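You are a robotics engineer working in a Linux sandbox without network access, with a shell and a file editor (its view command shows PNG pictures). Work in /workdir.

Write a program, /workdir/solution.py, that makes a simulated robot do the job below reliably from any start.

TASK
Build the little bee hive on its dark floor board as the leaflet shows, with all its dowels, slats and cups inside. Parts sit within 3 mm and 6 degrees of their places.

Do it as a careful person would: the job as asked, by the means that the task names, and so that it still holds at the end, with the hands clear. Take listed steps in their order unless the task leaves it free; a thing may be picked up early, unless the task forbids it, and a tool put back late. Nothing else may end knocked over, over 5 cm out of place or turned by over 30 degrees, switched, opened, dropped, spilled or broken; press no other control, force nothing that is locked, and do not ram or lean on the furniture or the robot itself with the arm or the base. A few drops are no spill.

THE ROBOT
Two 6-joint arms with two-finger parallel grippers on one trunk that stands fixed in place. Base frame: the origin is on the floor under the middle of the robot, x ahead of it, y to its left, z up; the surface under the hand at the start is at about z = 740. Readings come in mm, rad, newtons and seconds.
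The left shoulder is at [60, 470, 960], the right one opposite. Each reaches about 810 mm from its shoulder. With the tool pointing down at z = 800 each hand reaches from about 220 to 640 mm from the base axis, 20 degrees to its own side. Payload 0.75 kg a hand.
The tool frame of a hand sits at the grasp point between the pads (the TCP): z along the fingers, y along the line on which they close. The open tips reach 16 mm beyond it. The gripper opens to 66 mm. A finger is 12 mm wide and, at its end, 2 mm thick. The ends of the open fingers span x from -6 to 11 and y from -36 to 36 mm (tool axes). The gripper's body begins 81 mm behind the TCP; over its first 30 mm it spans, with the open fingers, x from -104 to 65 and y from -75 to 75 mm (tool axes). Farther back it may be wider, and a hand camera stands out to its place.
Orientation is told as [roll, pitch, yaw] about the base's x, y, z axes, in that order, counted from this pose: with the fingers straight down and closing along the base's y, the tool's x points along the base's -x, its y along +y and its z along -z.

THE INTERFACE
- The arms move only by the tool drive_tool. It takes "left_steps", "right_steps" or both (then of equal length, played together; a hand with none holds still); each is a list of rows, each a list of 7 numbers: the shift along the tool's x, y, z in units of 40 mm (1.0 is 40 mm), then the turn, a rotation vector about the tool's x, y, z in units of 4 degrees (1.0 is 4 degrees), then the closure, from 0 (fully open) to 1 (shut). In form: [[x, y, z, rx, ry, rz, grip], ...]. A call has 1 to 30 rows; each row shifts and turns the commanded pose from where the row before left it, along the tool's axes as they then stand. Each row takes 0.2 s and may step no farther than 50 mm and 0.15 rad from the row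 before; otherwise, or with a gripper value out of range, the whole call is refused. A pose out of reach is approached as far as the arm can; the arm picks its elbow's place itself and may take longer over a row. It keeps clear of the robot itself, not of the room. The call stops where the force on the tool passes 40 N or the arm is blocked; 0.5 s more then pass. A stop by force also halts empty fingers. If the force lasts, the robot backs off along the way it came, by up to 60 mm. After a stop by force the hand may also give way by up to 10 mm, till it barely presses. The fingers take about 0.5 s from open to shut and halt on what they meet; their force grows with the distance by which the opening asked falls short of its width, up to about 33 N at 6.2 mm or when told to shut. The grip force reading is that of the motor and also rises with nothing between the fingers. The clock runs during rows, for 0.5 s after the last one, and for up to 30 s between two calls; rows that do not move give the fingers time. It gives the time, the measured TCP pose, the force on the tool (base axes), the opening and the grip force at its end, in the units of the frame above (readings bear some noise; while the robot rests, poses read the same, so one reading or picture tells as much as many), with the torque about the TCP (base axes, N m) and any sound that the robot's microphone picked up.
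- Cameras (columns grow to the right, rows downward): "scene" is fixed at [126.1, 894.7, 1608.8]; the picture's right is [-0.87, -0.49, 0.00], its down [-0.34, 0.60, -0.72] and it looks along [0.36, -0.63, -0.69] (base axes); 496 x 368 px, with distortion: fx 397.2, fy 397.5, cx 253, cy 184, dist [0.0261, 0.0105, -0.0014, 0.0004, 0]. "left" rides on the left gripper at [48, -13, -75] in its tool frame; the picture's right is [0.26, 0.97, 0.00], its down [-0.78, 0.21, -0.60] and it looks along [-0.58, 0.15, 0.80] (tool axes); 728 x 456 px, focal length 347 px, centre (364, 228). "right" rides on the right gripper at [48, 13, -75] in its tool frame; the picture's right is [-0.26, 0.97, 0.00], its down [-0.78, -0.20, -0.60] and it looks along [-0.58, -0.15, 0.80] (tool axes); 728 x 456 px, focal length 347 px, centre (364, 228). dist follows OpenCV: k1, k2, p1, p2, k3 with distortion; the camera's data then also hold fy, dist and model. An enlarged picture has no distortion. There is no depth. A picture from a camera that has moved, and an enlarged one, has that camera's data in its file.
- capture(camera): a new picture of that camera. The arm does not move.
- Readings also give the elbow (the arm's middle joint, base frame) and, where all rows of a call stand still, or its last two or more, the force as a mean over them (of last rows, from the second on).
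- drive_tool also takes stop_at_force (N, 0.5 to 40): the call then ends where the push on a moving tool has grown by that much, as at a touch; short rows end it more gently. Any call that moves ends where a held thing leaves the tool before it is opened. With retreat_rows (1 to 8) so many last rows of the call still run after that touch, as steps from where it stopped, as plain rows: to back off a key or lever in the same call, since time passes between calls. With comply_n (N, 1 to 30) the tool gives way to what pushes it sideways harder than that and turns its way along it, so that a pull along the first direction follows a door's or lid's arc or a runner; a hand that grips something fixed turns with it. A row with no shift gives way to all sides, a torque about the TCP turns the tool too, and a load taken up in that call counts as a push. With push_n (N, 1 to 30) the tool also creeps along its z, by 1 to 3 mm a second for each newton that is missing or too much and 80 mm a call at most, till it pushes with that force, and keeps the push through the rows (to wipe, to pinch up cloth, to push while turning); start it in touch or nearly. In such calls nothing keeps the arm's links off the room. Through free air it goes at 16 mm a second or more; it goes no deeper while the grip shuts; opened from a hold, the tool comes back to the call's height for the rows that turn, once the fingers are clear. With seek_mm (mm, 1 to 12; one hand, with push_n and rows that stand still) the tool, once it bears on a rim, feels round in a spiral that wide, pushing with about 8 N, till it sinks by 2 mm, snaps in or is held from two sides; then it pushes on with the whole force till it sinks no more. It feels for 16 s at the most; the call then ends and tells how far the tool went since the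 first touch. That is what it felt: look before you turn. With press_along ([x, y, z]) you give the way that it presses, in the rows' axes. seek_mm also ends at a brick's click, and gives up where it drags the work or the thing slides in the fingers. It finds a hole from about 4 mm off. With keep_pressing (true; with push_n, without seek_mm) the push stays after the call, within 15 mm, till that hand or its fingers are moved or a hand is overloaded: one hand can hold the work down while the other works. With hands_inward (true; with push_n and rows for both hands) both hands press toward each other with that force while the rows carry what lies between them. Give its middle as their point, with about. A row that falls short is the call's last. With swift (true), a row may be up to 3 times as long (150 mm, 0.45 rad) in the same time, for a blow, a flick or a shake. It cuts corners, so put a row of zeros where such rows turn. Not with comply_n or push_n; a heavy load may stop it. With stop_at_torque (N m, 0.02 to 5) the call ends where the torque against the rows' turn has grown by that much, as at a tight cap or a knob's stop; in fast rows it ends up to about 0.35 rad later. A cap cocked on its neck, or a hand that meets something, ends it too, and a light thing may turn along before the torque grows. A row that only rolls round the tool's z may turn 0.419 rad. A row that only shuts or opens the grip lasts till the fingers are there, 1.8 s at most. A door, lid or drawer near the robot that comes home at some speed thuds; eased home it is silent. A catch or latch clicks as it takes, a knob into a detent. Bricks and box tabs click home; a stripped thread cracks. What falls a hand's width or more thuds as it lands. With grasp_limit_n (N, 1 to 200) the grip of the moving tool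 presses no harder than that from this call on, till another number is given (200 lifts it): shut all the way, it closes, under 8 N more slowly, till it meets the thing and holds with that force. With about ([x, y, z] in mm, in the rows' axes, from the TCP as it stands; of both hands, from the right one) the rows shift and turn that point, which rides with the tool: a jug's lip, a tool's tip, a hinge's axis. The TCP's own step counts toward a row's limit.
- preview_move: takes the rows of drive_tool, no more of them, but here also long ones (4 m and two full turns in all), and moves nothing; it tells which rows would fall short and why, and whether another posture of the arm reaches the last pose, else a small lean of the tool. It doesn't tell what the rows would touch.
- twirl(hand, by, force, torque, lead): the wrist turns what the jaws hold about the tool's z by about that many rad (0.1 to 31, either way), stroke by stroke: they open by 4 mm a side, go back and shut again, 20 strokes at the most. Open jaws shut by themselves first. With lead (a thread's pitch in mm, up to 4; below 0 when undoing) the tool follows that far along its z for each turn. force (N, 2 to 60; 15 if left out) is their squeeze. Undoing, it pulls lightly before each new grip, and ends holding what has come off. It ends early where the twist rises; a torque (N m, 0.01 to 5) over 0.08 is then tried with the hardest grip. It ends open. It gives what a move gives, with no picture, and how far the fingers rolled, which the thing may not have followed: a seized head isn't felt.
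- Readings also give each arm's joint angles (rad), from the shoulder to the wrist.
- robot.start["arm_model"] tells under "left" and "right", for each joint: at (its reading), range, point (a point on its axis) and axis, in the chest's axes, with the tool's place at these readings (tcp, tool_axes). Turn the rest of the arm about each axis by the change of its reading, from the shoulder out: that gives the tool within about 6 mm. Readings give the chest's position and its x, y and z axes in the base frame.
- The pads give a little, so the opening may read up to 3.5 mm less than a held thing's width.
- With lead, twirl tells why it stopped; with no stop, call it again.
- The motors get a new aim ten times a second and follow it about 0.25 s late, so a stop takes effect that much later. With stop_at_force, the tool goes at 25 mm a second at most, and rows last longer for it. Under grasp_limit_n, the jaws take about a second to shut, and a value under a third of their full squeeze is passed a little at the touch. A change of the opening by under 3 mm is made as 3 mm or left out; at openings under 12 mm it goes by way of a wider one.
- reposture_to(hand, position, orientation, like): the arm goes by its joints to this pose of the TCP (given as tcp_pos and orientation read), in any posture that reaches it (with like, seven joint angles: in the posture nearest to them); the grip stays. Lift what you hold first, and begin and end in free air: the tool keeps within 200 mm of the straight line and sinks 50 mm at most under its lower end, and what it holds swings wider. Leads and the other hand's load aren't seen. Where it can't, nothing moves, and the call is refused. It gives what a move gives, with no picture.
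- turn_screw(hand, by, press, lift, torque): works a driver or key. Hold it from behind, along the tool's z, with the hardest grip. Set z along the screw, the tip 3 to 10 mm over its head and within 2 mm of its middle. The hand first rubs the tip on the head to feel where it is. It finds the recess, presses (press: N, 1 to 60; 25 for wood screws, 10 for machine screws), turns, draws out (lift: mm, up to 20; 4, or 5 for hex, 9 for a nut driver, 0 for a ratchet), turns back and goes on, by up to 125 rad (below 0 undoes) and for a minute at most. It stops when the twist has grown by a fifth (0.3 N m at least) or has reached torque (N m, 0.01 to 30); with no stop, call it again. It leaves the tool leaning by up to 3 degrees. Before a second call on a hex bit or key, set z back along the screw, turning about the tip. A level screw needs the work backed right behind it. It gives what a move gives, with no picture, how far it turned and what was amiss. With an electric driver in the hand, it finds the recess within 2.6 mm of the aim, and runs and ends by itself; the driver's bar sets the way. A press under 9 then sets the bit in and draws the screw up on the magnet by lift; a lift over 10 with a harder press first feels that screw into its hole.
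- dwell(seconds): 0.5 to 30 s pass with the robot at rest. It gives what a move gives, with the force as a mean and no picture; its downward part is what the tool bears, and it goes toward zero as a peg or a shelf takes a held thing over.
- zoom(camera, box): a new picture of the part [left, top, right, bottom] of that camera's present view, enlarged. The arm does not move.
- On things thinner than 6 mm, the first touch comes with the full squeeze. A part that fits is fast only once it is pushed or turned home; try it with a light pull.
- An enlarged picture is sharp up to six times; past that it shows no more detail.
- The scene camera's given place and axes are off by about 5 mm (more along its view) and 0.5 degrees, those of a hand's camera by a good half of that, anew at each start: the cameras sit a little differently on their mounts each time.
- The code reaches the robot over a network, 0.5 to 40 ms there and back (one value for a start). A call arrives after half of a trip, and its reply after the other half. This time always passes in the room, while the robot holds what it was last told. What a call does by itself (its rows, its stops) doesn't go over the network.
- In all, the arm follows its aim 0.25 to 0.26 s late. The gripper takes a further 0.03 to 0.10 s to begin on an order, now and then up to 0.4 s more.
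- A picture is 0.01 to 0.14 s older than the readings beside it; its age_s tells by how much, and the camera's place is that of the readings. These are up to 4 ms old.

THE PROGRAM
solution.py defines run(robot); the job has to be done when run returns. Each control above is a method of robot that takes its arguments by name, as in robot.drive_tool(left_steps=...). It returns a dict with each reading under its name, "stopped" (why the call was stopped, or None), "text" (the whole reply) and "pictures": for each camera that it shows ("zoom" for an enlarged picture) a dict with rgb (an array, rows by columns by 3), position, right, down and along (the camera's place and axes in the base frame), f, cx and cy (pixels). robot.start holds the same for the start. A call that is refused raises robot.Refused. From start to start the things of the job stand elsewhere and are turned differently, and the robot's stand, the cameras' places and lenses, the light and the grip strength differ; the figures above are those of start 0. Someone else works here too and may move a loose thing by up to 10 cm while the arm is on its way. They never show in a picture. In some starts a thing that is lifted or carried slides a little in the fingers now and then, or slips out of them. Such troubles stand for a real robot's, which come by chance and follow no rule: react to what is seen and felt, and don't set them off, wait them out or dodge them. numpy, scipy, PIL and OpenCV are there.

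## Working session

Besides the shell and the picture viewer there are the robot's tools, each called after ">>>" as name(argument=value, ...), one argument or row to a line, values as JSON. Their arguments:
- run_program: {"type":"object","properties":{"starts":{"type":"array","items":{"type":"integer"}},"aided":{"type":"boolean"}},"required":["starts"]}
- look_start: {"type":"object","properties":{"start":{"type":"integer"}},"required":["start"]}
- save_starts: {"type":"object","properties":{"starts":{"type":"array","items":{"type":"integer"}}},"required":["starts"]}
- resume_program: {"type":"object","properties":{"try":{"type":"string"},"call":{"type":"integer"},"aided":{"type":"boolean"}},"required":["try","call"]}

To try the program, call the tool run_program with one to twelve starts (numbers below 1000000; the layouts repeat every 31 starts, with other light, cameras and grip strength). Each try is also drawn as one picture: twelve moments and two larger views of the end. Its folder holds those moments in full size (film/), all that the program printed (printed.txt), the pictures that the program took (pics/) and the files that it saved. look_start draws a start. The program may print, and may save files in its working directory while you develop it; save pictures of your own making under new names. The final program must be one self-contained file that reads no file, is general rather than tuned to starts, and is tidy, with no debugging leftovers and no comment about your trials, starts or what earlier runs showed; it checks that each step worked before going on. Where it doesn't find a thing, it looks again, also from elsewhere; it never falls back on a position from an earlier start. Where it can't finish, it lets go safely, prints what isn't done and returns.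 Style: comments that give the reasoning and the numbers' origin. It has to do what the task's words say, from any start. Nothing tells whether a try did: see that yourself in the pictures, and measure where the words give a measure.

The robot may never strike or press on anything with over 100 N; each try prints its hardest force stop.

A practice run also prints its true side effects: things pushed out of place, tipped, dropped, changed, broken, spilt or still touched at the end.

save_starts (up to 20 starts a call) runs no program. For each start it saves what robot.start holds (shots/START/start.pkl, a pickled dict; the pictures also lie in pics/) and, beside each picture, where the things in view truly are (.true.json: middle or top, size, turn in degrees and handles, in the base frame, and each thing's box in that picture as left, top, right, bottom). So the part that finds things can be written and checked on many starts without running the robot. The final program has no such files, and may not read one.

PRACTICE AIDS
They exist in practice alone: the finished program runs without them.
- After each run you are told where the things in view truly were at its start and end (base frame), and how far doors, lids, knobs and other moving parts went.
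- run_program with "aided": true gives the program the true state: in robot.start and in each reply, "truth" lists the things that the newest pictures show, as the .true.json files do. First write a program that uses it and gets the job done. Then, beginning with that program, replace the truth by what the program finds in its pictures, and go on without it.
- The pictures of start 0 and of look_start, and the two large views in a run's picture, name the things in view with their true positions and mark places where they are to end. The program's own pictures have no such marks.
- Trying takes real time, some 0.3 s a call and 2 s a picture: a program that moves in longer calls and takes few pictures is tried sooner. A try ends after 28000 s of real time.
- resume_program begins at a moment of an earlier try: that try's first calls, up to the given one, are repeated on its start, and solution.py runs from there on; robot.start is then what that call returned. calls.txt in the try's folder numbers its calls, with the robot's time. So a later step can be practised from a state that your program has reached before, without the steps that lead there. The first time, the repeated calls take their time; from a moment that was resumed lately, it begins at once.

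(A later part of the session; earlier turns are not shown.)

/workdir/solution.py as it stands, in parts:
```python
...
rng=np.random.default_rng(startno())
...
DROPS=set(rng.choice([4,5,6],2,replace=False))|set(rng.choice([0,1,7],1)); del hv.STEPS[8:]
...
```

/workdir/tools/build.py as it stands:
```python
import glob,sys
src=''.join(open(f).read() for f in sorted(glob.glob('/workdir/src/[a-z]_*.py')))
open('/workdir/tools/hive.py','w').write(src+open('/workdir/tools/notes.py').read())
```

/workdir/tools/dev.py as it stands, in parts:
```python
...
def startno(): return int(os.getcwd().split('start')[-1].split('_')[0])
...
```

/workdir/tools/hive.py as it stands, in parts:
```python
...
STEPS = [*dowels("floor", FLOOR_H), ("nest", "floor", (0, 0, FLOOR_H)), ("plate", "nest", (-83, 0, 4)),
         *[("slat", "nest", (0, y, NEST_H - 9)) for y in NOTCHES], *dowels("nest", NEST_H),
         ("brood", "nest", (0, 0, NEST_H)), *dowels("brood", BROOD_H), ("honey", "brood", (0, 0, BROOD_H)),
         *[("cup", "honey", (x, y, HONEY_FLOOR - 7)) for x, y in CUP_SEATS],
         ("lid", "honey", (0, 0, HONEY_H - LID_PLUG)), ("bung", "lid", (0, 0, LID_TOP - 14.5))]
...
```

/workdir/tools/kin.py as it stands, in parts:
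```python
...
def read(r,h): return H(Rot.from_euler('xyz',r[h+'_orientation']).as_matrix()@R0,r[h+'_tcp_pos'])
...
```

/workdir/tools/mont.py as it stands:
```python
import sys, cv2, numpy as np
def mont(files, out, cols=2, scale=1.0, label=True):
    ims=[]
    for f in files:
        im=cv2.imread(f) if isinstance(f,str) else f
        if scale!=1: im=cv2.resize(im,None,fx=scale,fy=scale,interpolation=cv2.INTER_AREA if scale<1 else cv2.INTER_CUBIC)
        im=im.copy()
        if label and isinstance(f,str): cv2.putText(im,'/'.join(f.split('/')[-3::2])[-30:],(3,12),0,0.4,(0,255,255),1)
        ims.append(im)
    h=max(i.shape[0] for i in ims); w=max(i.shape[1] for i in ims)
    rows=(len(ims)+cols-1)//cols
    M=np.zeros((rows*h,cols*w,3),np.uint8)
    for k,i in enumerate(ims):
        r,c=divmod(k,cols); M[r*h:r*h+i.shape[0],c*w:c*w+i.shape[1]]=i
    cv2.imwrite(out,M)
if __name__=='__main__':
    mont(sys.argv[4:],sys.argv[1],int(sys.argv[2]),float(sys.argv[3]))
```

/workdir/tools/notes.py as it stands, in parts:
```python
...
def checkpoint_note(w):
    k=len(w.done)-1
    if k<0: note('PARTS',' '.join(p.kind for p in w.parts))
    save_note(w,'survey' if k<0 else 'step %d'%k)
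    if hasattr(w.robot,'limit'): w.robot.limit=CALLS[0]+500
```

```bash
cd /workdir && cat solution.py; cat tools/dev.py
```

```text
"""practice of the recovery: parts are let fall in mid carry"""
import sys; sys.path.insert(0,'/workdir/tools')
from dev import *
import traceback
rng=np.random.default_rng(startno())
BIG=[k for k,s in enumerate(STEPS) if SHAPES[s[0]].big]; SMALL=[k for k in range(len(STEPS)) if k not in BIG]
DROPS=set(rng.choice([4,5,6],2,replace=False))|set(rng.choice([0,1,7],1)); del hv.STEPS[8:]
armed=[None]
pick=hv.Worker.pick; send=hv.Arm.send
def new_pick(self,part,leg):
    pick(self,part,leg)
    if len(self.done) in DROPS and not part.toppled: DROPS.remove(len(self.done)); armed[0]=self
def new_send(arm,rows):
    if armed[0] is None or not arm.held: return send(arm,rows)
    w,armed[0]=armed[0],None
    k=int(rng.integers(2,max(3,min(len(rows)-1,17)))); wide=float(max(0,1-(arm.how.width+16)/66))
    rows=rows[:k]+[r[:6]+[wide] for r in rows[k:k+2]]
    arm.robot.drive_tool(**{arm.hand+'_steps':rows})
    arm.note(arm.robot.drive_tool(**{arm.hand+'_steps':[[0]*6+[1.0]]})); arm.restart(spread(6,0.7))
    r=arm.robot.capture(camera='scene')
    note('DROPPED',arm.held.kind,'row',k,arm.held.T[:3,3],'gap',arm.gap,[(t['centre'],t['yaw'],t['tilt']) for t in r.get('truth') or [] if KIND.get(t['name'])==arm.held.kind and norm(np.array(t['centre'][:2])-arm.held.T[:2,3])<200])
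    hv.save_note(w,'dropped')
    raise Trouble('let fall')
hv.Worker.pick=new_pick; hv.Arm.send=new_send
def run(robot):
    try:
        hv.run(setup(robot))
    except Exception:
        note(traceback.format_exc())
import sys,os,time,json,pickle
os.environ.setdefault('OMP_NUM_THREADS','1'); sys.path.insert(0,'/workdir/tools')
import numpy as np, cv2
from hive import *
import hive as hv
from mont import mont
np.set_printoptions(precision=2,suppress=True,linewidth=190)
KIND={'nest box':'nest','brood box':'brood','honey box':'honey','hive lid':'lid','hive dowel':'dowel','entrance plate':'plate','bamboo slat':'slat','feeder cup':'cup','vent bung':'bung','hive floor':'floor','slat rest':'rest','dowel block':'tray'}
def tpose(t):
    k=KIND.get(t['name']); c=t['centre']
    P=upright(c[0],c[1],t['foot_top_z'][0],rad(t['yaw']+90))
    return k,P@shift({'nest':5,'plate':7.5,'floor':7.5}.get(k,0))
def truth(s):
    T={}
    for c in ['scene','left','right']:
        for t in json.load(open(f'/workdir/shots/{s%31}/pics/000_{c}.true.json'))['things']: T[(t['name'],tuple(t['centre']))]=t
    return [x for x in map(tpose,T.values()) if x[0]]
def deg6(x): return np.r_[x[:3],np.degrees(x[3:])]
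def draw(fit,scale=1,im=None):
    view=fit.view
    if im is None:
        im=view.rgb[:,:,::-1].copy(); im[view.robot>0]=im[view.robot>0]*.7+np.array([50,0,0])
        if scale!=1: im=cv2.resize(im,None,fx=scale,fy=scale,interpolation=cv2.INTER_CUBIC)
    for e in fit.edges:
        for (u,v),h in zip(e.uv,e.hits()):
            cv2.circle(im,(int(((u+.5)*scale-.5)*16),int(((v+.5)*scale-.5)*16)),14,(0,255,0) if h>.4 else (255,0,255),-1,cv2.LINE_AA,4)
    return im
class Rec:
    """records all replies"""
    def __init__(s,robot): s.r=robot; s.start=robot.start; s.Refused=robot.Refused; s.log=[]
    def __getattr__(s,n):
        def f(**k):
            r=getattr(s.r,n)(**k); s.log.append((n,k,r)); return r
        return f
class Play:
    def __init__(s,start,log): s.start=start; s.log=list(log); s.Refused=RuntimeError
    def __getattr__(s,n):
        def f(**k):
            m,_,r=s.log.pop(0); assert m==n,(m,n); return r
        return f
def startno(): return int(os.getcwd().split('start')[-1].split('_')[0])
np.set_printoptions(precision=1,suppress=True,linewidth=190,floatmode='fixed')
class Count:
    """counts calls; logs stops, sounds and the truth"""
    def __init__(s,robot): s.r=robot; s.start=robot.start; s.Refused=robot.Refused; s.known={}; s.limit=1e9
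    def __getattr__(s,n):
        if n.startswith('__'): raise AttributeError(n)
        def f(**k):
            if hv.CALLS[0]>s.limit: raise RuntimeError('too many calls')
            r=getattr(s.r,n)(**k); hv.CALLS[0]+=1; hv.CALLS[1]=r.get('clock',hv.CALLS[1])
            extra=[l for l in r['text'].split('\n') if l.strip() and l.split(':')[0] not in s.start and not l.startswith(('left_','right_','chest','clock'))]
            if n not in('capture','zoom') and (r['stopped'] or 'out of reach' in r['text'] or any('sound' in l or 'hear' in l or 'thud' in l or 'click' in l for l in extra) or n!='drive_tool' or 'push_n' in k): note('   REPLY',r['stopped'],' | '.join(extra)[:400])
            pickle.dump((hv.CALLS[0],n,k,{a:({c:{x:y for x,y in p.items() if x!='rgb'} for c,p in b.items()} if a=='pictures' else b) for a,b in r.items() if a not in('text','truth')}),open('replies.pkl','ab'))
            if n=='capture' and r.get('truth'): pickle.dump((hv.CALLS[0],r['truth']),open('truth.pkl','ab'))
            return r
        return f
def setup(robot):
    hv.LOG=open('log.txt','w'); os.makedirs('see',exist_ok=True); os.makedirs('ck',exist_ok=True); hv.PICS='see'; hv.SAVE[0]=checkpoint; return Count(robot)
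def bind(w,R):
    w.robot=R
    for a in w.arms.values(): a.robot=R
class Slim(pickle.Pickler):
    def persistent_id(s,o):
        if isinstance(o,Shape):
            for k,v in SHAPES.items():
                if v is o: return k
class Fat(pickle.Unpickler):
    def persistent_load(s,k): return SHAPES[k]
def checkpoint(w,tag='',extra=None):
    R=w.robot; bind(w,None)
    if tag is None: smooth=extra.smooth; extra.smooth=None
    with open('ck/%s%04d.pkl'%('v' if tag is None else '',hv.CALLS[0]),'wb') as f: Slim(f).dump((w,hv.CALLS,extra))
    bind(w,R)
    if tag is None: extra.smooth=smooth
    else: note('CHECKPOINT',tag,'t=%.0f cpu=%.0f'%(hv.CALLS[1],time.process_time()))
def resume(R,path):
    w,c,extra=Fat(open(path,'rb')).load(); hv.CALLS[:]=c; bind(w,R)
    if isinstance(extra,View): extra.smooth=cv2.GaussianBlur(extra.rgb.astype(np.float32),(0,0),0.8)
    return w,extra
def unpickle(path):
    out=[]
    with open(path,'rb') as f:
        while True:
            try: out.append(pickle.load(f))
            except EOFError: return out
```

```bash
cd /workdir && rm -rf old/src049 && cp -r src old/src049 && sed -i 's/CALLS\[0\]+500/CALLS[0]+330/' tools/notes.py && python3 tools/build.py && python3 - <<'E'
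s=open('/workdir/solution.py').read()
s=s.replace("DROPS=set(rng.choice([4,5,6],2,replace=False))|set(rng.choice([0,1,7],1)); del hv.STEPS[8:]","K=[0,1,4,5,1,6,7,4][startno()%8]; DROPS={K}; del hv.STEPS[K+2:]")
open('/workdir/solution.py','w').write(s)
E
grep DROPS= solution.py
```

```text
K=[0,1,4,5,1,6,7,4][startno()%8]; DROPS={K}; del hv.STEPS[K+2:]
```

>>> run_program(
  starts=[360,361,362,363,364,365,366,367],
  aided=true,
)

```text
start 360: the program ran to its end; ended at 310 s after 196 calls; force stops 0; side effects: none; picture: runs/049_start360/film.png
truly, at the start (base frame, mm): nest box middle [577.0, 310.0, 770.0], turned -91.0 degrees; brood box middle [455.0, 497.0, 765.0], turned 88.0 degrees; honey box middle [611.0, -164.0, 762.0], turned -94.0 degrees; hive lid middle [570.0, -426.0, 759.0], turned 26.0 degrees; hive dowel middle [599.0, 512.0, 755.0], turned -80.0 degrees; hive dowel middle [338.0, 354.0, 755.0], turned -142.0 degrees; hive dowel middle [413.0, 393.0, 755.0], turned 6.0 degrees; hive dowel middle [351.0, 166.0, 755.0], turned 57.0 degrees; hive dowel middle [358.0, 81.0, 755.0], turned 126.0 degrees; hive dowel middle [348.0, 236.0, 755.0], turned -51.0 degrees; entrance plate middle [376.0, 34.0, 765.0], turned 16.0 degrees; bamboo slat middle [433.0, -74.0, 756.0], turned -94.0 degrees; bamboo slat middle [430.0, -116.0, 756.0], turned -94.0 degrees; bamboo slat middle [427.0, -157.0, 756.0], turned -94.0 degrees; feeder cup middle [330.0, -293.0, 753.0], turned 46.0 degrees; feeder cup middle [469.0, -248.0, 753.0], turned 115.0 degrees
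truly, at the end (base frame, mm): nest box middle [577.0, 310.0, 770.0], turned -91.0 degrees; brood box middle [455.0, 497.0, 765.0], turned 88.0 degrees; honey box middle [611.0, -164.0, 762.0], turned -94.0 degrees; hive lid middle [570.0, -426.0, 759.0], turned 26.0 degrees; hive dowel middle [505.0, 140.0, 771.0], turned 167.0 degrees; hive dowel middle [338.0, 354.0, 755.0], turned -142.0 degrees; hive dowel middle [387.0, 606.0, 755.0], turned -82.0 degrees; hive dowel middle [505.0, 0.0, 771.0], turned 131.0 degrees; hive dowel middle [358.0, 81.0, 755.0], turned 126.0 degrees; entrance plate middle [376.0, 34.0, 765.0], turned 16.0 degrees; bamboo slat middle [433.0, -74.0, 756.0], turned -94.0 degrees; bamboo slat middle [430.0, -116.0, 756.0], turned -94.0 degrees; bamboo slat middle [427.0, -157.0, 756.0], turned -94.0 degrees; feeder cup middle [330.0, -293.0, 753.0], turned 46.0 degrees; feeder cup middle [469.0, -248.0, 753.0], turned 115.0 degrees; vent bung middle [577.0, 436.0, 754.0], turned 110.0 degrees
Stopped, as list index out of range.  Not done: squaring up the stack.

start 361: the program ran to its end; ended at 406 s after 253 calls; force stops 0; side effects: none; picture: runs/049_start361/film.png
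truly, at the start (base frame, mm): nest box middle [526.0, 293.0, 770.0], turned -93.0 degrees; brood box middle [559.0, 539.0, 765.0], turned 84.0 degrees; honey box middle [623.0, -149.0, 762.0], turned -78.0 degrees; hive lid middle [594.0, -412.0, 759.0], turned 78.0 degrees; hive dowel middle [317.0, 317.0, 755.0], turned 60.0 degrees; hive dowel middle [363.0, 85.0, 755.0], turned -118.0 degrees; hive dowel middle [362.0, 150.0, 755.0], turned -3.0 degrees; hive dowel middle [385.0, 395.0, 755.0], turned 103.0 degrees; hive dowel middle [321.0, 110.0, 755.0], turned 80.0 degrees; hive dowel middle [273.0, 50.0, 755.0], turned -52.0 degrees; entrance plate middle [337.0, -2.0, 765.0], turned 71.0 degrees; bamboo slat middle [430.0, -95.0, 756.0], turned -100.0 degrees; bamboo slat middle [423.0, -136.0, 756.0], turned -100.0 degrees; bamboo slat middle [416.0, -177.0, 756.0], turned -100.0 degrees; feeder cup middle [383.0, -288.0, 753.0], turned -177.0 degrees; feeder cup middle [428.0, -353.0, 753.0], turned 139.0 degrees
truly, at the end (base frame, mm): nest box middle [494.0, 71.0, 800.0], turned -90.0 degrees; brood box middle [559.0, 539.0, 765.0], turned 84.0 degrees; honey box middle [623.0, -149.0, 762.0], turned -78.0 degrees; hive lid middle [594.0, -412.0, 759.0], turned 78.0 degrees; hive dowel middle [344.0, 421.0, 755.0], turned -12.0 degrees; hive dowel middle [385.0, 395.0, 755.0], turned 103.0 degrees; hive dowel middle [273.0, 50.0, 755.0], turned -52.0 degrees; entrance plate middle [337.0, -2.0, 765.0], turned 71.0 degrees; bamboo slat middle [430.0, -95.0, 756.0], turned -100.0 degrees; bamboo slat middle [423.0, -136.0, 756.0], turned -100.0 degrees; bamboo slat middle [416.0, -177.0, 756.0], turned -100.0 degrees; feeder cup middle [383.0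, -288.0, 753.0], turned -177.0 degrees; feeder cup middle [428.0, -353.0, 753.0], turned 139.0 degrees; vent bung middle [434.0, 436.0, 754.0], turned 141.0 degrees
The hive is built.

start 362: the program ran to its end; ended at 470 s after 315 calls; force stops 0; side effects: none; picture: runs/049_start362/film.png
truly, at the start (base frame, mm): nest box middle [625.0, 395.0, 770.0], turned -87.0 degrees; brood box middle [506.0, 619.0, 765.0], turned -100.0 degrees; honey box middle [652.0, -46.0, 762.0], turned -89.0 degrees; hive lid middle [483.0, -281.0, 759.0], turned -80.0 degrees; hive dowel middle [461.0, 493.0, 755.0], turned 157.0 degrees; hive dowel middle [417.0, 75.0, 755.0], turned 137.0 degrees; hive dowel middle [485.0, 346.0, 755.0], turned -23.0 degrees; hive dowel middle [504.0, 464.0, 755.0], turned -117.0 degrees; hive dowel middle [396.0, 225.0, 755.0], turned -158.0 degrees; hive dowel middle [700.0, 524.0, 755.0], turned -79.0 degrees; entrance plate middle [343.0, 583.0, 765.0], turned -94.0 degrees; bamboo slat middle [423.0, 17.0, 756.0], turned -87.0 degrees; bamboo slat middle [425.0, -24.0, 756.0], turned -87.0 degrees; bamboo slat middle [427.0, -66.0, 756.0], turned -87.0 degrees; feeder cup middle [399.0, -127.0, 753.0], turned 6.0 degrees; feeder cup middle [369.0, 93.0, 753.0], turned -20.0 degrees
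truly, at the end (base frame, mm): nest box middle [544.0, 171.0, 800.0], turned -90.0 degrees; brood box middle [506.0, 619.0, 765.0], turned -100.0 degrees; honey box middle [652.0, -46.0, 762.0], turned -89.0 degrees; hive lid middle [483.0, -281.0, 759.0], turned -80.0 degrees; hive dowel middle [461.0, 493.0, 755.0], turned 157.0 degrees; hive dowel middle [485.0, 346.0, 755.0], turned -23.0 degrees; hive dowel middle [504.0, 464.0, 755.0], turned -117.0 degrees; hive dowel middle [700.0, 524.0, 755.0], turned -79.0 degrees; entrance plate middle [458.0, 171.0, 799.0], turned -90.0 degrees; bamboo slat middle [549.0, 207.0, 825.0], turned 90.0 degrees; bamboo slat middle [548.0, 172.0, 825.0], turned -90.0 degrees; bamboo slat middle [427.0, -66.0, 756.0], turned -87.0 degrees; feeder cup middle [399.0, -127.0, 753.0], turned 6.0 degrees; feeder cup middle [369.0, 93.0, 753.0], turned -20.0 degrees; vent bung middle [396.0, 160.0, 754.0], turned -75.0 degrees
The hive is built.

start 363: the program ran to its end; ended at 583 s after 361 calls; force stops 0; side effects: none; picture: runs/049_start363/film.png
truly, at the start (base frame, mm): nest box middle [526.0, 232.0, 770.0], turned -79.0 degrees; brood box middle [556.0, 438.0, 765.0], turned 1.0 degrees; honey box middle [552.0, -197.0, 762.0], turned -89.0 degrees; hive lid middle [414.0, -445.0, 759.0], turned 53.0 degrees; hive dowel middle [308.0, 75.0, 755.0], turned -39.0 degrees; hive dowel middle [303.0, 1.0, 755.0], turned 83.0 degrees; hive dowel middle [363.0, 73.0, 755.0], turned -14.0 degrees; hive dowel middle [344.0, 382.0, 755.0], turned 170.0 degrees; hive dowel middle [271.0, 278.0, 755.0], turned -144.0 degrees; hive dowel middle [282.0, 403.0, 755.0], turned -142.0 degrees; entrance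 plate middle [348.0, 513.0, 765.0], turned 39.0 degrees; bamboo slat middle [364.0, -164.0, 756.0], turned -113.0 degrees; bamboo slat middle [348.0, -202.0, 756.0], turned -113.0 degrees; bamboo slat middle [333.0, -240.0, 756.0], turned -113.0 degrees; feeder cup middle [312.0, -64.0, 753.0], turned 75.0 degrees; feeder cup middle [699.0, -229.0, 753.0], turned -76.0 degrees
truly, at the end (base frame, mm): nest box middle [494.0, 20.0, 800.0], turned -90.0 degrees; brood box middle [556.0, 438.0, 765.0], turned 1.0 degrees; honey box middle [552.0, -197.0, 762.0], turned -89.0 degrees; hive lid middle [414.0, -445.0, 759.0], turned 53.0 degrees; hive dowel middle [308.0, 75.0, 755.0], turned -39.0 degrees; entrance plate middle [408.0, 19.0, 799.0], turned -90.0 degrees; bamboo slat middle [498.0, 20.0, 825.0], turned -90.0 degrees; bamboo slat middle [498.0, 56.0, 825.0], turned -90.0 degrees; bamboo slat middle [498.0, -17.0, 825.0], turned 90.0 degrees; feeder cup middle [312.0, -64.0, 753.0], turned 75.0 degrees; feeder cup middle [699.0, -229.0, 753.0], turned -76.0 degrees; vent bung middle [403.0, 450.0, 754.0], turned -87.0 degrees
The hive is built.

start 364: the program ran to its end; ended at 315 s after 201 calls; force stops 0; side effects: none; picture: runs/049_start364/film.png
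truly, at the start (base frame, mm): nest box middle [562.0, 330.0, 770.0], turned -93.0 degrees; brood box middle [490.0, 560.0, 765.0], turned -100.0 degrees; honey box middle [606.0, -99.0, 762.0], turned -77.0 degrees; hive lid middle [501.0, -360.0, 759.0], turned -1.0 degrees; hive dowel middle [445.0, 241.0, 755.0], turned -175.0 degrees; hive dowel middle [438.0, 313.0, 755.0], turned -40.0 degrees; hive dowel middle [298.0, 301.0, 755.0], turned -141.0 degrees; hive dowel middle [286.0, 361.0, 755.0], turned -18.0 degrees; hive dowel middle [314.0, 137.0, 755.0], turned -154.0 degrees; hive dowel middle [267.0, 146.0, 755.0], turned 78.0 degrees; entrance plate middle [332.0, 186.0, 765.0], turned 102.0 degrees; bamboo slat middle [341.0, -22.0, 756.0], turned -84.0 degrees; bamboo slat middle [345.0, -63.0, 756.0], turned -84.0 degrees; bamboo slat middle [350.0, -104.0, 756.0], turned -84.0 degrees; feeder cup middle [310.0, 53.0, 753.0], turned -12.0 degrees; feeder cup middle [364.0, -184.0, 753.0], turned -111.0 degrees
truly, at the end (base frame, mm): nest box middle [496.0, 119.0, 800.0], turned -90.0 degrees; brood box middle [490.0, 560.0, 765.0], turned -100.0 degrees; honey box middle [606.0, -99.0, 762.0], turned -77.0 degrees; hive lid middle [501.0, -360.0, 759.0], turned -1.0 degrees; hive dowel middle [438.0, 313.0, 755.0], turned -40.0 degrees; hive dowel middle [298.0, 301.0, 755.0], turned -141.0 degrees; hive dowel middle [286.0, 361.0, 755.0], turned -18.0 degrees; entrance plate middle [332.0, 186.0, 765.0], turned 102.0 degrees; bamboo slat middle [341.0, -22.0, 756.0], turned -84.0 degrees; bamboo slat middle [345.0, -63.0, 756.0], turned -84.0 degrees; bamboo slat middle [350.0, -104.0, 756.0], turned -84.0 degrees; feeder cup middle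 [310.0, 53.0, 753.0], turned -12.0 degrees; feeder cup middle [364.0, -184.0, 753.0], turned -111.0 degrees; vent bung middle [339.0, 461.0, 754.0], turned 122.0 degrees
The hive is built.

start 365: the program ran to its end; ended at 764 s after 476 calls; force stops 0; side effects: none; picture: runs/049_start365/film.png
truly, at the start (base frame, mm): nest box middle [564.0, 406.0, 770.0], turned -82.0 degrees; brood box middle [491.0, 672.0, 765.0], turned 3.0 degrees; honey box middle [630.0, -51.0, 762.0], turned -76.0 degrees; hive lid middle [521.0, -255.0, 759.0], turned 93.0 degrees; hive dowel middle [324.0, 118.0, 755.0], turned -67.0 degrees; hive dowel middle [297.0, 199.0, 755.0], turned -161.0 degrees; hive dowel middle [273.0, 428.0, 755.0], turned 16.0 degrees; hive dowel middle [530.0, 526.0, 755.0], turned -168.0 degrees; hive dowel middle [277.0, 237.0, 755.0], turned 26.0 degrees; hive dowel middle [320.0, 571.0, 755.0], turned -121.0 degrees; entrance plate middle [279.0, 351.0, 765.0], turned -1.0 degrees; bamboo slat middle [412.0, 24.0, 756.0], turned -83.0 degrees; bamboo slat middle [417.0, -17.0, 756.0], turned -83.0 degrees; bamboo slat middle [422.0, -58.0, 756.0], turned -83.0 degrees; feeder cup middle [399.0, -176.0, 753.0], turned -133.0 degrees; feeder cup middle [322.0, -294.0, 753.0], turned -112.0 degrees
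truly, at the end (base frame, mm): nest box middle [493.0, 172.0, 800.0], turned -90.0 degrees; brood box middle [491.0, 672.0, 765.0], turned 3.0 degrees; honey box middle [630.0, -51.0, 762.0], turned -76.0 degrees; hive lid middle [521.0, -255.0, 759.0], turned 93.0 degrees; hive dowel middle [273.0, 428.0, 755.0], turned 16.0 degrees; hive dowel middle [530.0, 526.0, 755.0], turned -168.0 degrees; hive dowel middle [453.0, 102.0, 831.0], turned -160.0 degrees; hive dowel middle [320.0, 571.0, 755.0], turned -121.0 degrees; entrance plate middle [407.0, 172.0, 799.0], turned -90.0 degrees; bamboo slat middle [498.0, 207.0, 825.0], turned -90.0 degrees; bamboo slat middle [498.0, 171.0, 825.0], turned -90.0 degrees; bamboo slat middle [497.0, 136.0, 825.0], turned 90.0 degrees; feeder cup middle [399.0, -176.0, 753.0], turned -133.0 degrees; feeder cup middle [322.0, -294.0, 753.0], turned -112.0 degrees
The hive is built.

start 366: the program ran to its end; ended at 546 s after 356 calls; force stops 0; side effects: none; picture: runs/049_start366/film.png
truly, at the start (base frame, mm): nest box middle [562.0, 250.0, 770.0], turned -85.0 degrees; brood box middle [498.0, 512.0, 765.0], turned -132.0 degrees; honey box middle [566.0, -189.0, 762.0], turned -90.0 degrees; hive lid middle [598.0, -440.0, 759.0], turned -127.0 degrees; hive dowel middle [447.0, 262.0, 755.0], turned -51.0 degrees; hive dowel middle [278.0, 132.0, 755.0], turned 88.0 degrees; hive dowel middle [358.0, 406.0, 755.0], turned -91.0 degrees; hive dowel middle [427.0, 320.0, 755.0], turned -132.0 degrees; hive dowel middle [344.0, 493.0, 755.0], turned 10.0 degrees; hive dowel middle [334.0, 22.0, 755.0], turned 62.0 degrees; entrance plate middle [342.0, 75.0, 765.0], turned -30.0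 degrees; bamboo slat middle [390.0, -155.0, 756.0], turned -87.0 degrees; bamboo slat middle [393.0, -196.0, 756.0], turned -87.0 degrees; bamboo slat middle [395.0, -237.0, 756.0], turned -87.0 degrees; feeder cup middle [422.0, -332.0, 753.0], turned -150.0 degrees; feeder cup middle [374.0, -420.0, 753.0], turned 75.0 degrees
truly, at the end (base frame, mm): nest box middle [494.0, 19.0, 800.0], turned -90.0 degrees; brood box middle [498.0, 512.0, 765.0], turned -132.0 degrees; honey box middle [566.0, -189.0, 762.0], turned -90.0 degrees; hive lid middle [598.0, -440.0, 759.0], turned -127.0 degrees; hive dowel middle [454.0, 89.0, 831.0], turned -53.0 degrees; hive dowel middle [358.0, 406.0, 755.0], turned -91.0 degrees; hive dowel middle [455.0, -52.0, 831.0], turned -145.0 degrees; entrance plate middle [408.0, 19.0, 799.0], turned -90.0 degrees; bamboo slat middle [499.0, 54.0, 825.0], turned -90.0 degrees; bamboo slat middle [499.0, 19.0, 825.0], turned -90.0 degrees; bamboo slat middle [499.0, -17.0, 825.0], turned 90.0 degrees; feeder cup middle [422.0, -332.0, 753.0], turned -150.0 degrees; feeder cup middle [374.0, -420.0, 753.0], turned 75.0 degrees
The hive is built.

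start 367: the program ran to its end; ended at 626 s after 402 calls; force stops 0; side effects: none; picture: runs/049_start367/film.png
truly, at the start (base frame, mm): nest box middle [557.0, 354.0, 770.0], turned -107.0 degrees; brood box middle [540.0, 589.0, 765.0], turned -29.0 degrees; honey box middle [559.0, -98.0, 762.0], turned 16.0 degrees; hive lid middle [605.0, -348.0, 759.0], turned -100.0 degrees; hive dowel middle [308.0, 48.0, 755.0], turned -47.0 degrees; hive dowel middle [366.0, 215.0, 755.0], turned -120.0 degrees; hive dowel middle [299.0, 176.0, 755.0], turned 70.0 degrees; hive dowel middle [403.0, 622.0, 755.0], turned -111.0 degrees; hive dowel middle [308.0, 90.0, 755.0], turned -168.0 degrees; hive dowel middle [367.0, 173.0, 755.0], turned 3.0 degrees; entrance plate middle [387.0, 479.0, 765.0], turned -74.0 degrees; bamboo slat middle [334.0, -75.0, 756.0], turned -88.0 degrees; bamboo slat middle [335.0, -117.0, 756.0], turned -88.0 degrees; bamboo slat middle [337.0, -158.0, 756.0], turned -88.0 degrees; feeder cup middle [370.0, -353.0, 753.0], turned 5.0 degrees; feeder cup middle [398.0, -294.0, 753.0], turned 153.0 degrees
truly, at the end (base frame, mm): nest box middle [494.0, 120.0, 800.0], turned -90.0 degrees; brood box middle [540.0, 589.0, 765.0], turned -29.0 degrees; honey box middle [559.0, -98.0, 762.0], turned 16.0 degrees; hive lid middle [605.0, -348.0, 759.0], turned -100.0 degrees; hive dowel middle [308.0, 48.0, 755.0], turned -47.0 degrees; hive dowel middle [299.0, 176.0, 755.0], turned 70.0 degrees; hive dowel middle [308.0, 90.0, 755.0], turned -168.0 degrees; entrance plate middle [408.0, 120.0, 799.0], turned -90.0 degrees; bamboo slat middle [499.0, 156.0, 825.0], turned -90.0 degrees; bamboo slat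 middle [498.0, 120.0, 825.0], turned 90.0 degrees; bamboo slat middle [337.0, -158.0, 756.0], turned -88.0 degrees; feeder cup middle [370.0, -353.0, 753.0], turned 5.0 degrees; feeder cup middle [398.0, -294.0, 753.0], turned 153.0 degrees; vent bung middle [319.0, 510.0, 754.0], turned 44.0 degrees
The hive is built.
```

```bash
cd /workdir; for s in 360 361 362 363 364 365 366 367; do echo == $s; grep -E 'DROPPED|FOUND|TROUBLE|Righting|FAILED|REPLY|CHECKPOINT' runs/049_start$s/log.txt | cut -c1-190 | awk '/DROPPED/{p=1} p' | head -14; done
```

```text
== 360
83 DROPPED dowel row 15 [477.6 104.8 815.1] gap 0.0 [([459.0, 136.0, 775.0], -42.0, 90), ([351.0, 166.0, 755.0], 57.0, 0), ([358.0, 81.0, 755.0], 126.0, 0), ([348.0, 236.0, 755.0], -51.0, 0)
83 CHECKPOINT dropped t=121 cpu=32
83 TROUBLE let fall
91 FOUND dowel [-23.1  19.9   7.5  -4.2  97.5  71.9] [454.5 124.6 774.7] lean 89.1
97 FOUND dowel [-0.4 -0.0  1.8  5.7  8.0 -0.8] [454.1 124.6 776.5] lean 90.1
97 LEG dowel left Righting cost 13 lean 90 > 90 tilts [-0.1 -0.0] [474.1 146.9 776.4] [377.4 596.5 745.0]
119 FOUND dowel [-4.1 -3.9  1.5 -3.8  2.7 -0.7] [371.8 591.1 746.5] lean 91.0
119 LEG dowel left Righting cost 6 lean 91 > 0 tilts [-40.8  50.0] [371.8 591.1 746.5] [391.3 607.6 740.0]
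144 FOUND dowel [ 0.2 -0.5 -0.5 -0.3 -0.2  0.0] [391.5 606.9 739.5] lean 0.4
154 CHECKPOINT picked t=244 cpu=51
170 CHECKPOINT step 0 t=267 cpu=52
179 CHECKPOINT picked t=279 cpu=53
195 CHECKPOINT step 1 t=304 cpu=54
195 FAILED Traceback (most recent call last):
== 361
118 DROPPED dowel row 9 [448.0 131.7 817.9] gap 0.0 [([451.0, 128.0, 775.0], -77.0, 90), ([454.0, 1.0, 771.0], -70.0, 0), ([321.0, 110.0, 755.0], 80.0, 0), ([273.0, 50.0, 755.0], -52.0, 0)]
118 CHECKPOINT dropped t=170 cpu=34
118 TROUBLE let fall
126 FOUND dowel [ 15.3  -4.0   9.2  17.4 -87.9   2.7] [463.2 127.7 776.5] lean 89.6
132 FOUND dowel [-0.9 -0.9 -0.6  1.8  0.3 -0.6] [462.3 126.8 775.9] lean 89.8
132 LEG dowel left Righting cost 5 lean 90 > 0 tilts [ 49.8 -40.0] [462.3 126.8 775.9] [343.5 417.8 740.0]
161 FOUND dowel [ 0.3  0.1  0.4 -0.5 -0.0 -1.1] [342.1 417.4 740.4] lean 0.5
170 CHECKPOINT picked t=269 cpu=50
185 CHECKPOINT step 1 t=287 cpu=51
194 CHECKPOINT picked t=298 cpu=51
214 CHECKPOINT step 2 t=321 cpu=52
== 362
190 DROPPED slat row 10 [553.6 194.9 879.5] gap 0.0 [([517.0, 133.0, 813.0], -1.0, 93)]
190 CHECKPOINT dropped t=254 cpu=39
190 TROUBLE let fall
198 FOUND slat [-26.9 -57.3 -22.4  77.0  22.2 -26.3] [526.7 137.7 807.9] lean 79.2
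204 FOUND slat [-0.2  1.8  4.5  7.8  0.1 -6.0] [526.5 139.5 812.4] lean 87.0
204 LEG slat left Righting cost 21 lean 87 > 45 tilts [ 12.9 -14.0] [526.5 139.5 812.4] [364.6 204.3 752.2]
229 FOUND slat [  -9.5    0.7  -12.3  -68.2    0.0 -164.7] [354.1 203.3 740.0] lean 0.0
239 CHECKPOINT picked t=350 cpu=59
270 CHECKPOINT step 4 t=394 cpu=60
279 CHECKPOINT picked t=403 cpu=61
298 CHECKPOINT step 5 t=431 cpu=62
== 363
246 DROPPED slat row 3 [ 396.2 -130.4  860.3] gap 0.0 [([393.0, -139.0, 744.0], -113.0, 0), ([333.0, -240.0, 756.0], -113.0, 0)]
246 CHECKPOINT dropped t=381 cpu=50
246 TROUBLE let fall
254 FOUND slat [-12.7 -15.8 -21.8 -37.4 -27.2 173.5] [ 383.4 -146.2  740.9] lean 1.0
260 FOUND slat [-0.2  0.2 -1.7  2.1 -1.7 -0.3] [ 383.2 -145.9  739.1] lean 1.8
269 CHECKPOINT picked t=418 cpu=58
288 CHECKPOINT step 5 t=446 cpu=59
297 CHECKPOINT picked t=458 cpu=59
317 CHECKPOINT step 6 t=492 cpu=61
== 364
109 DROPPED dowel row 7 [445.7 174.9 820.3] gap 0.0 [([455.0, 50.0, 771.0], 65.0, 0), ([438.0, 313.0, 755.0], -40.0, 0), ([298.0, 301.0, 755.0], -141.0, 0), ([407.0, 163.0, 785.0], -172.0, 0
109 CHECKPOINT dropped t=158 cpu=34
109 TROUBLE let fall
117 FOUND dowel [ -38.8  -18.0    2.0    0.2   -0.4 -150.7] [406.9 156.9 769.1] lean 0.4
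124 FOUND dowel [-0.7 -0.8  1.8 -0.9  2.7 -0.8] [406.1 156.1 771.0] lean 2.8
134 CHECKPOINT picked t=206 cpu=42
152 CHECKPOINT step 1 t=237 cpu=43
161 CHECKPOINT picked t=249 cpu=44
186 CHECKPOINT step 2 t=278 cpu=45
== 365
336 DROPPED slat row 3 [417.5 -33.1 812.7] gap 0.0 [([426.0, -73.0, 756.0], -77.0, 0)]
336 CHECKPOINT dropped t=510 cpu=67
336 TROUBLE let fall
344 FOUND slat [ 19.0 -29.2  -1.2  -1.2   4.7 174.5] [436.5 -62.3 750.9] lean 3.2
350 FOUND slat [  -0.0   -0.1    0.9    0.2   -3.0 -179.8] [436.5 -62.4 751.8] lean 1.3
359 CHECKPOINT picked t=553 cpu=81
377 CHECKPOINT picked t=586 cpu=82
408 CHECKPOINT step 6 t=629 cpu=83
418 CHECKPOINT picked t=646 cpu=84
434 CHECKPOINT step 7 t=670 cpu=85
== 366
275 DROPPED dowel row 2 [365.0 470.7 819.5] gap 0.0 [([358.0, 406.0, 755.0], -91.0, 0), ([343.0, 491.0, 755.0], 8.0, 0)]
275 CHECKPOINT dropped t=402 cpu=46
275 TROUBLE let fall
283 FOUND dowel [-13.5  16.9   0.0 -21.2  25.4  27.9] [351.5 487.6 740.0] lean 0.1
290 FOUND dowel [-0.5 -0.3 -0.1 -0.4  0.1 -0.7] [351.0 487.3 739.9] lean 0.3
300 CHECKPOINT picked t=452 cpu=52
316 CHECKPOINT step 7 t=474 cpu=53
325 CHECKPOINT picked t=487 cpu=54
342 CHECKPOINT step 8 t=510 cpu=55
== 367
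191 DROPPED slat row 10 [494.6 149.3 877.3] gap 0.0 [([479.0, 89.0, 809.0], -102.0, 42)]
191 CHECKPOINT dropped t=264 cpu=47
191 TROUBLE let fall
199 FOUND slat [ -14.4  -49.2  -19.4   36.2 -106.9  115.7] [480.3 100.1 810.8] lean 87.2
205 FOUND slat [ -2.8  -6.0   1.6 -87.0  -5.4  53.6] [477.4  94.1 812.4] lean 35.6
218 TROUBLE the fingers missed the slat
227 FOUND slat [ -1.6  -4.7 -10.2   7.5  -2.7  -8.2] [476.1  88.6 802.9] lean 29.3
233 FOUND slat [-0.1  0.9  0.4  4.1 -0.2 -2.0] [476.0  89.5 803.3] lean 28.8
242 CHECKPOINT picked t=348 cpu=64
261 CHECKPOINT step 4 t=374 cpu=65
272 CHECKPOINT picked t=410 cpu=78
292 CHECKPOINT picked t=448 cpu=80
359 CHECKPOINT step 5 t=537 cpu=82
```

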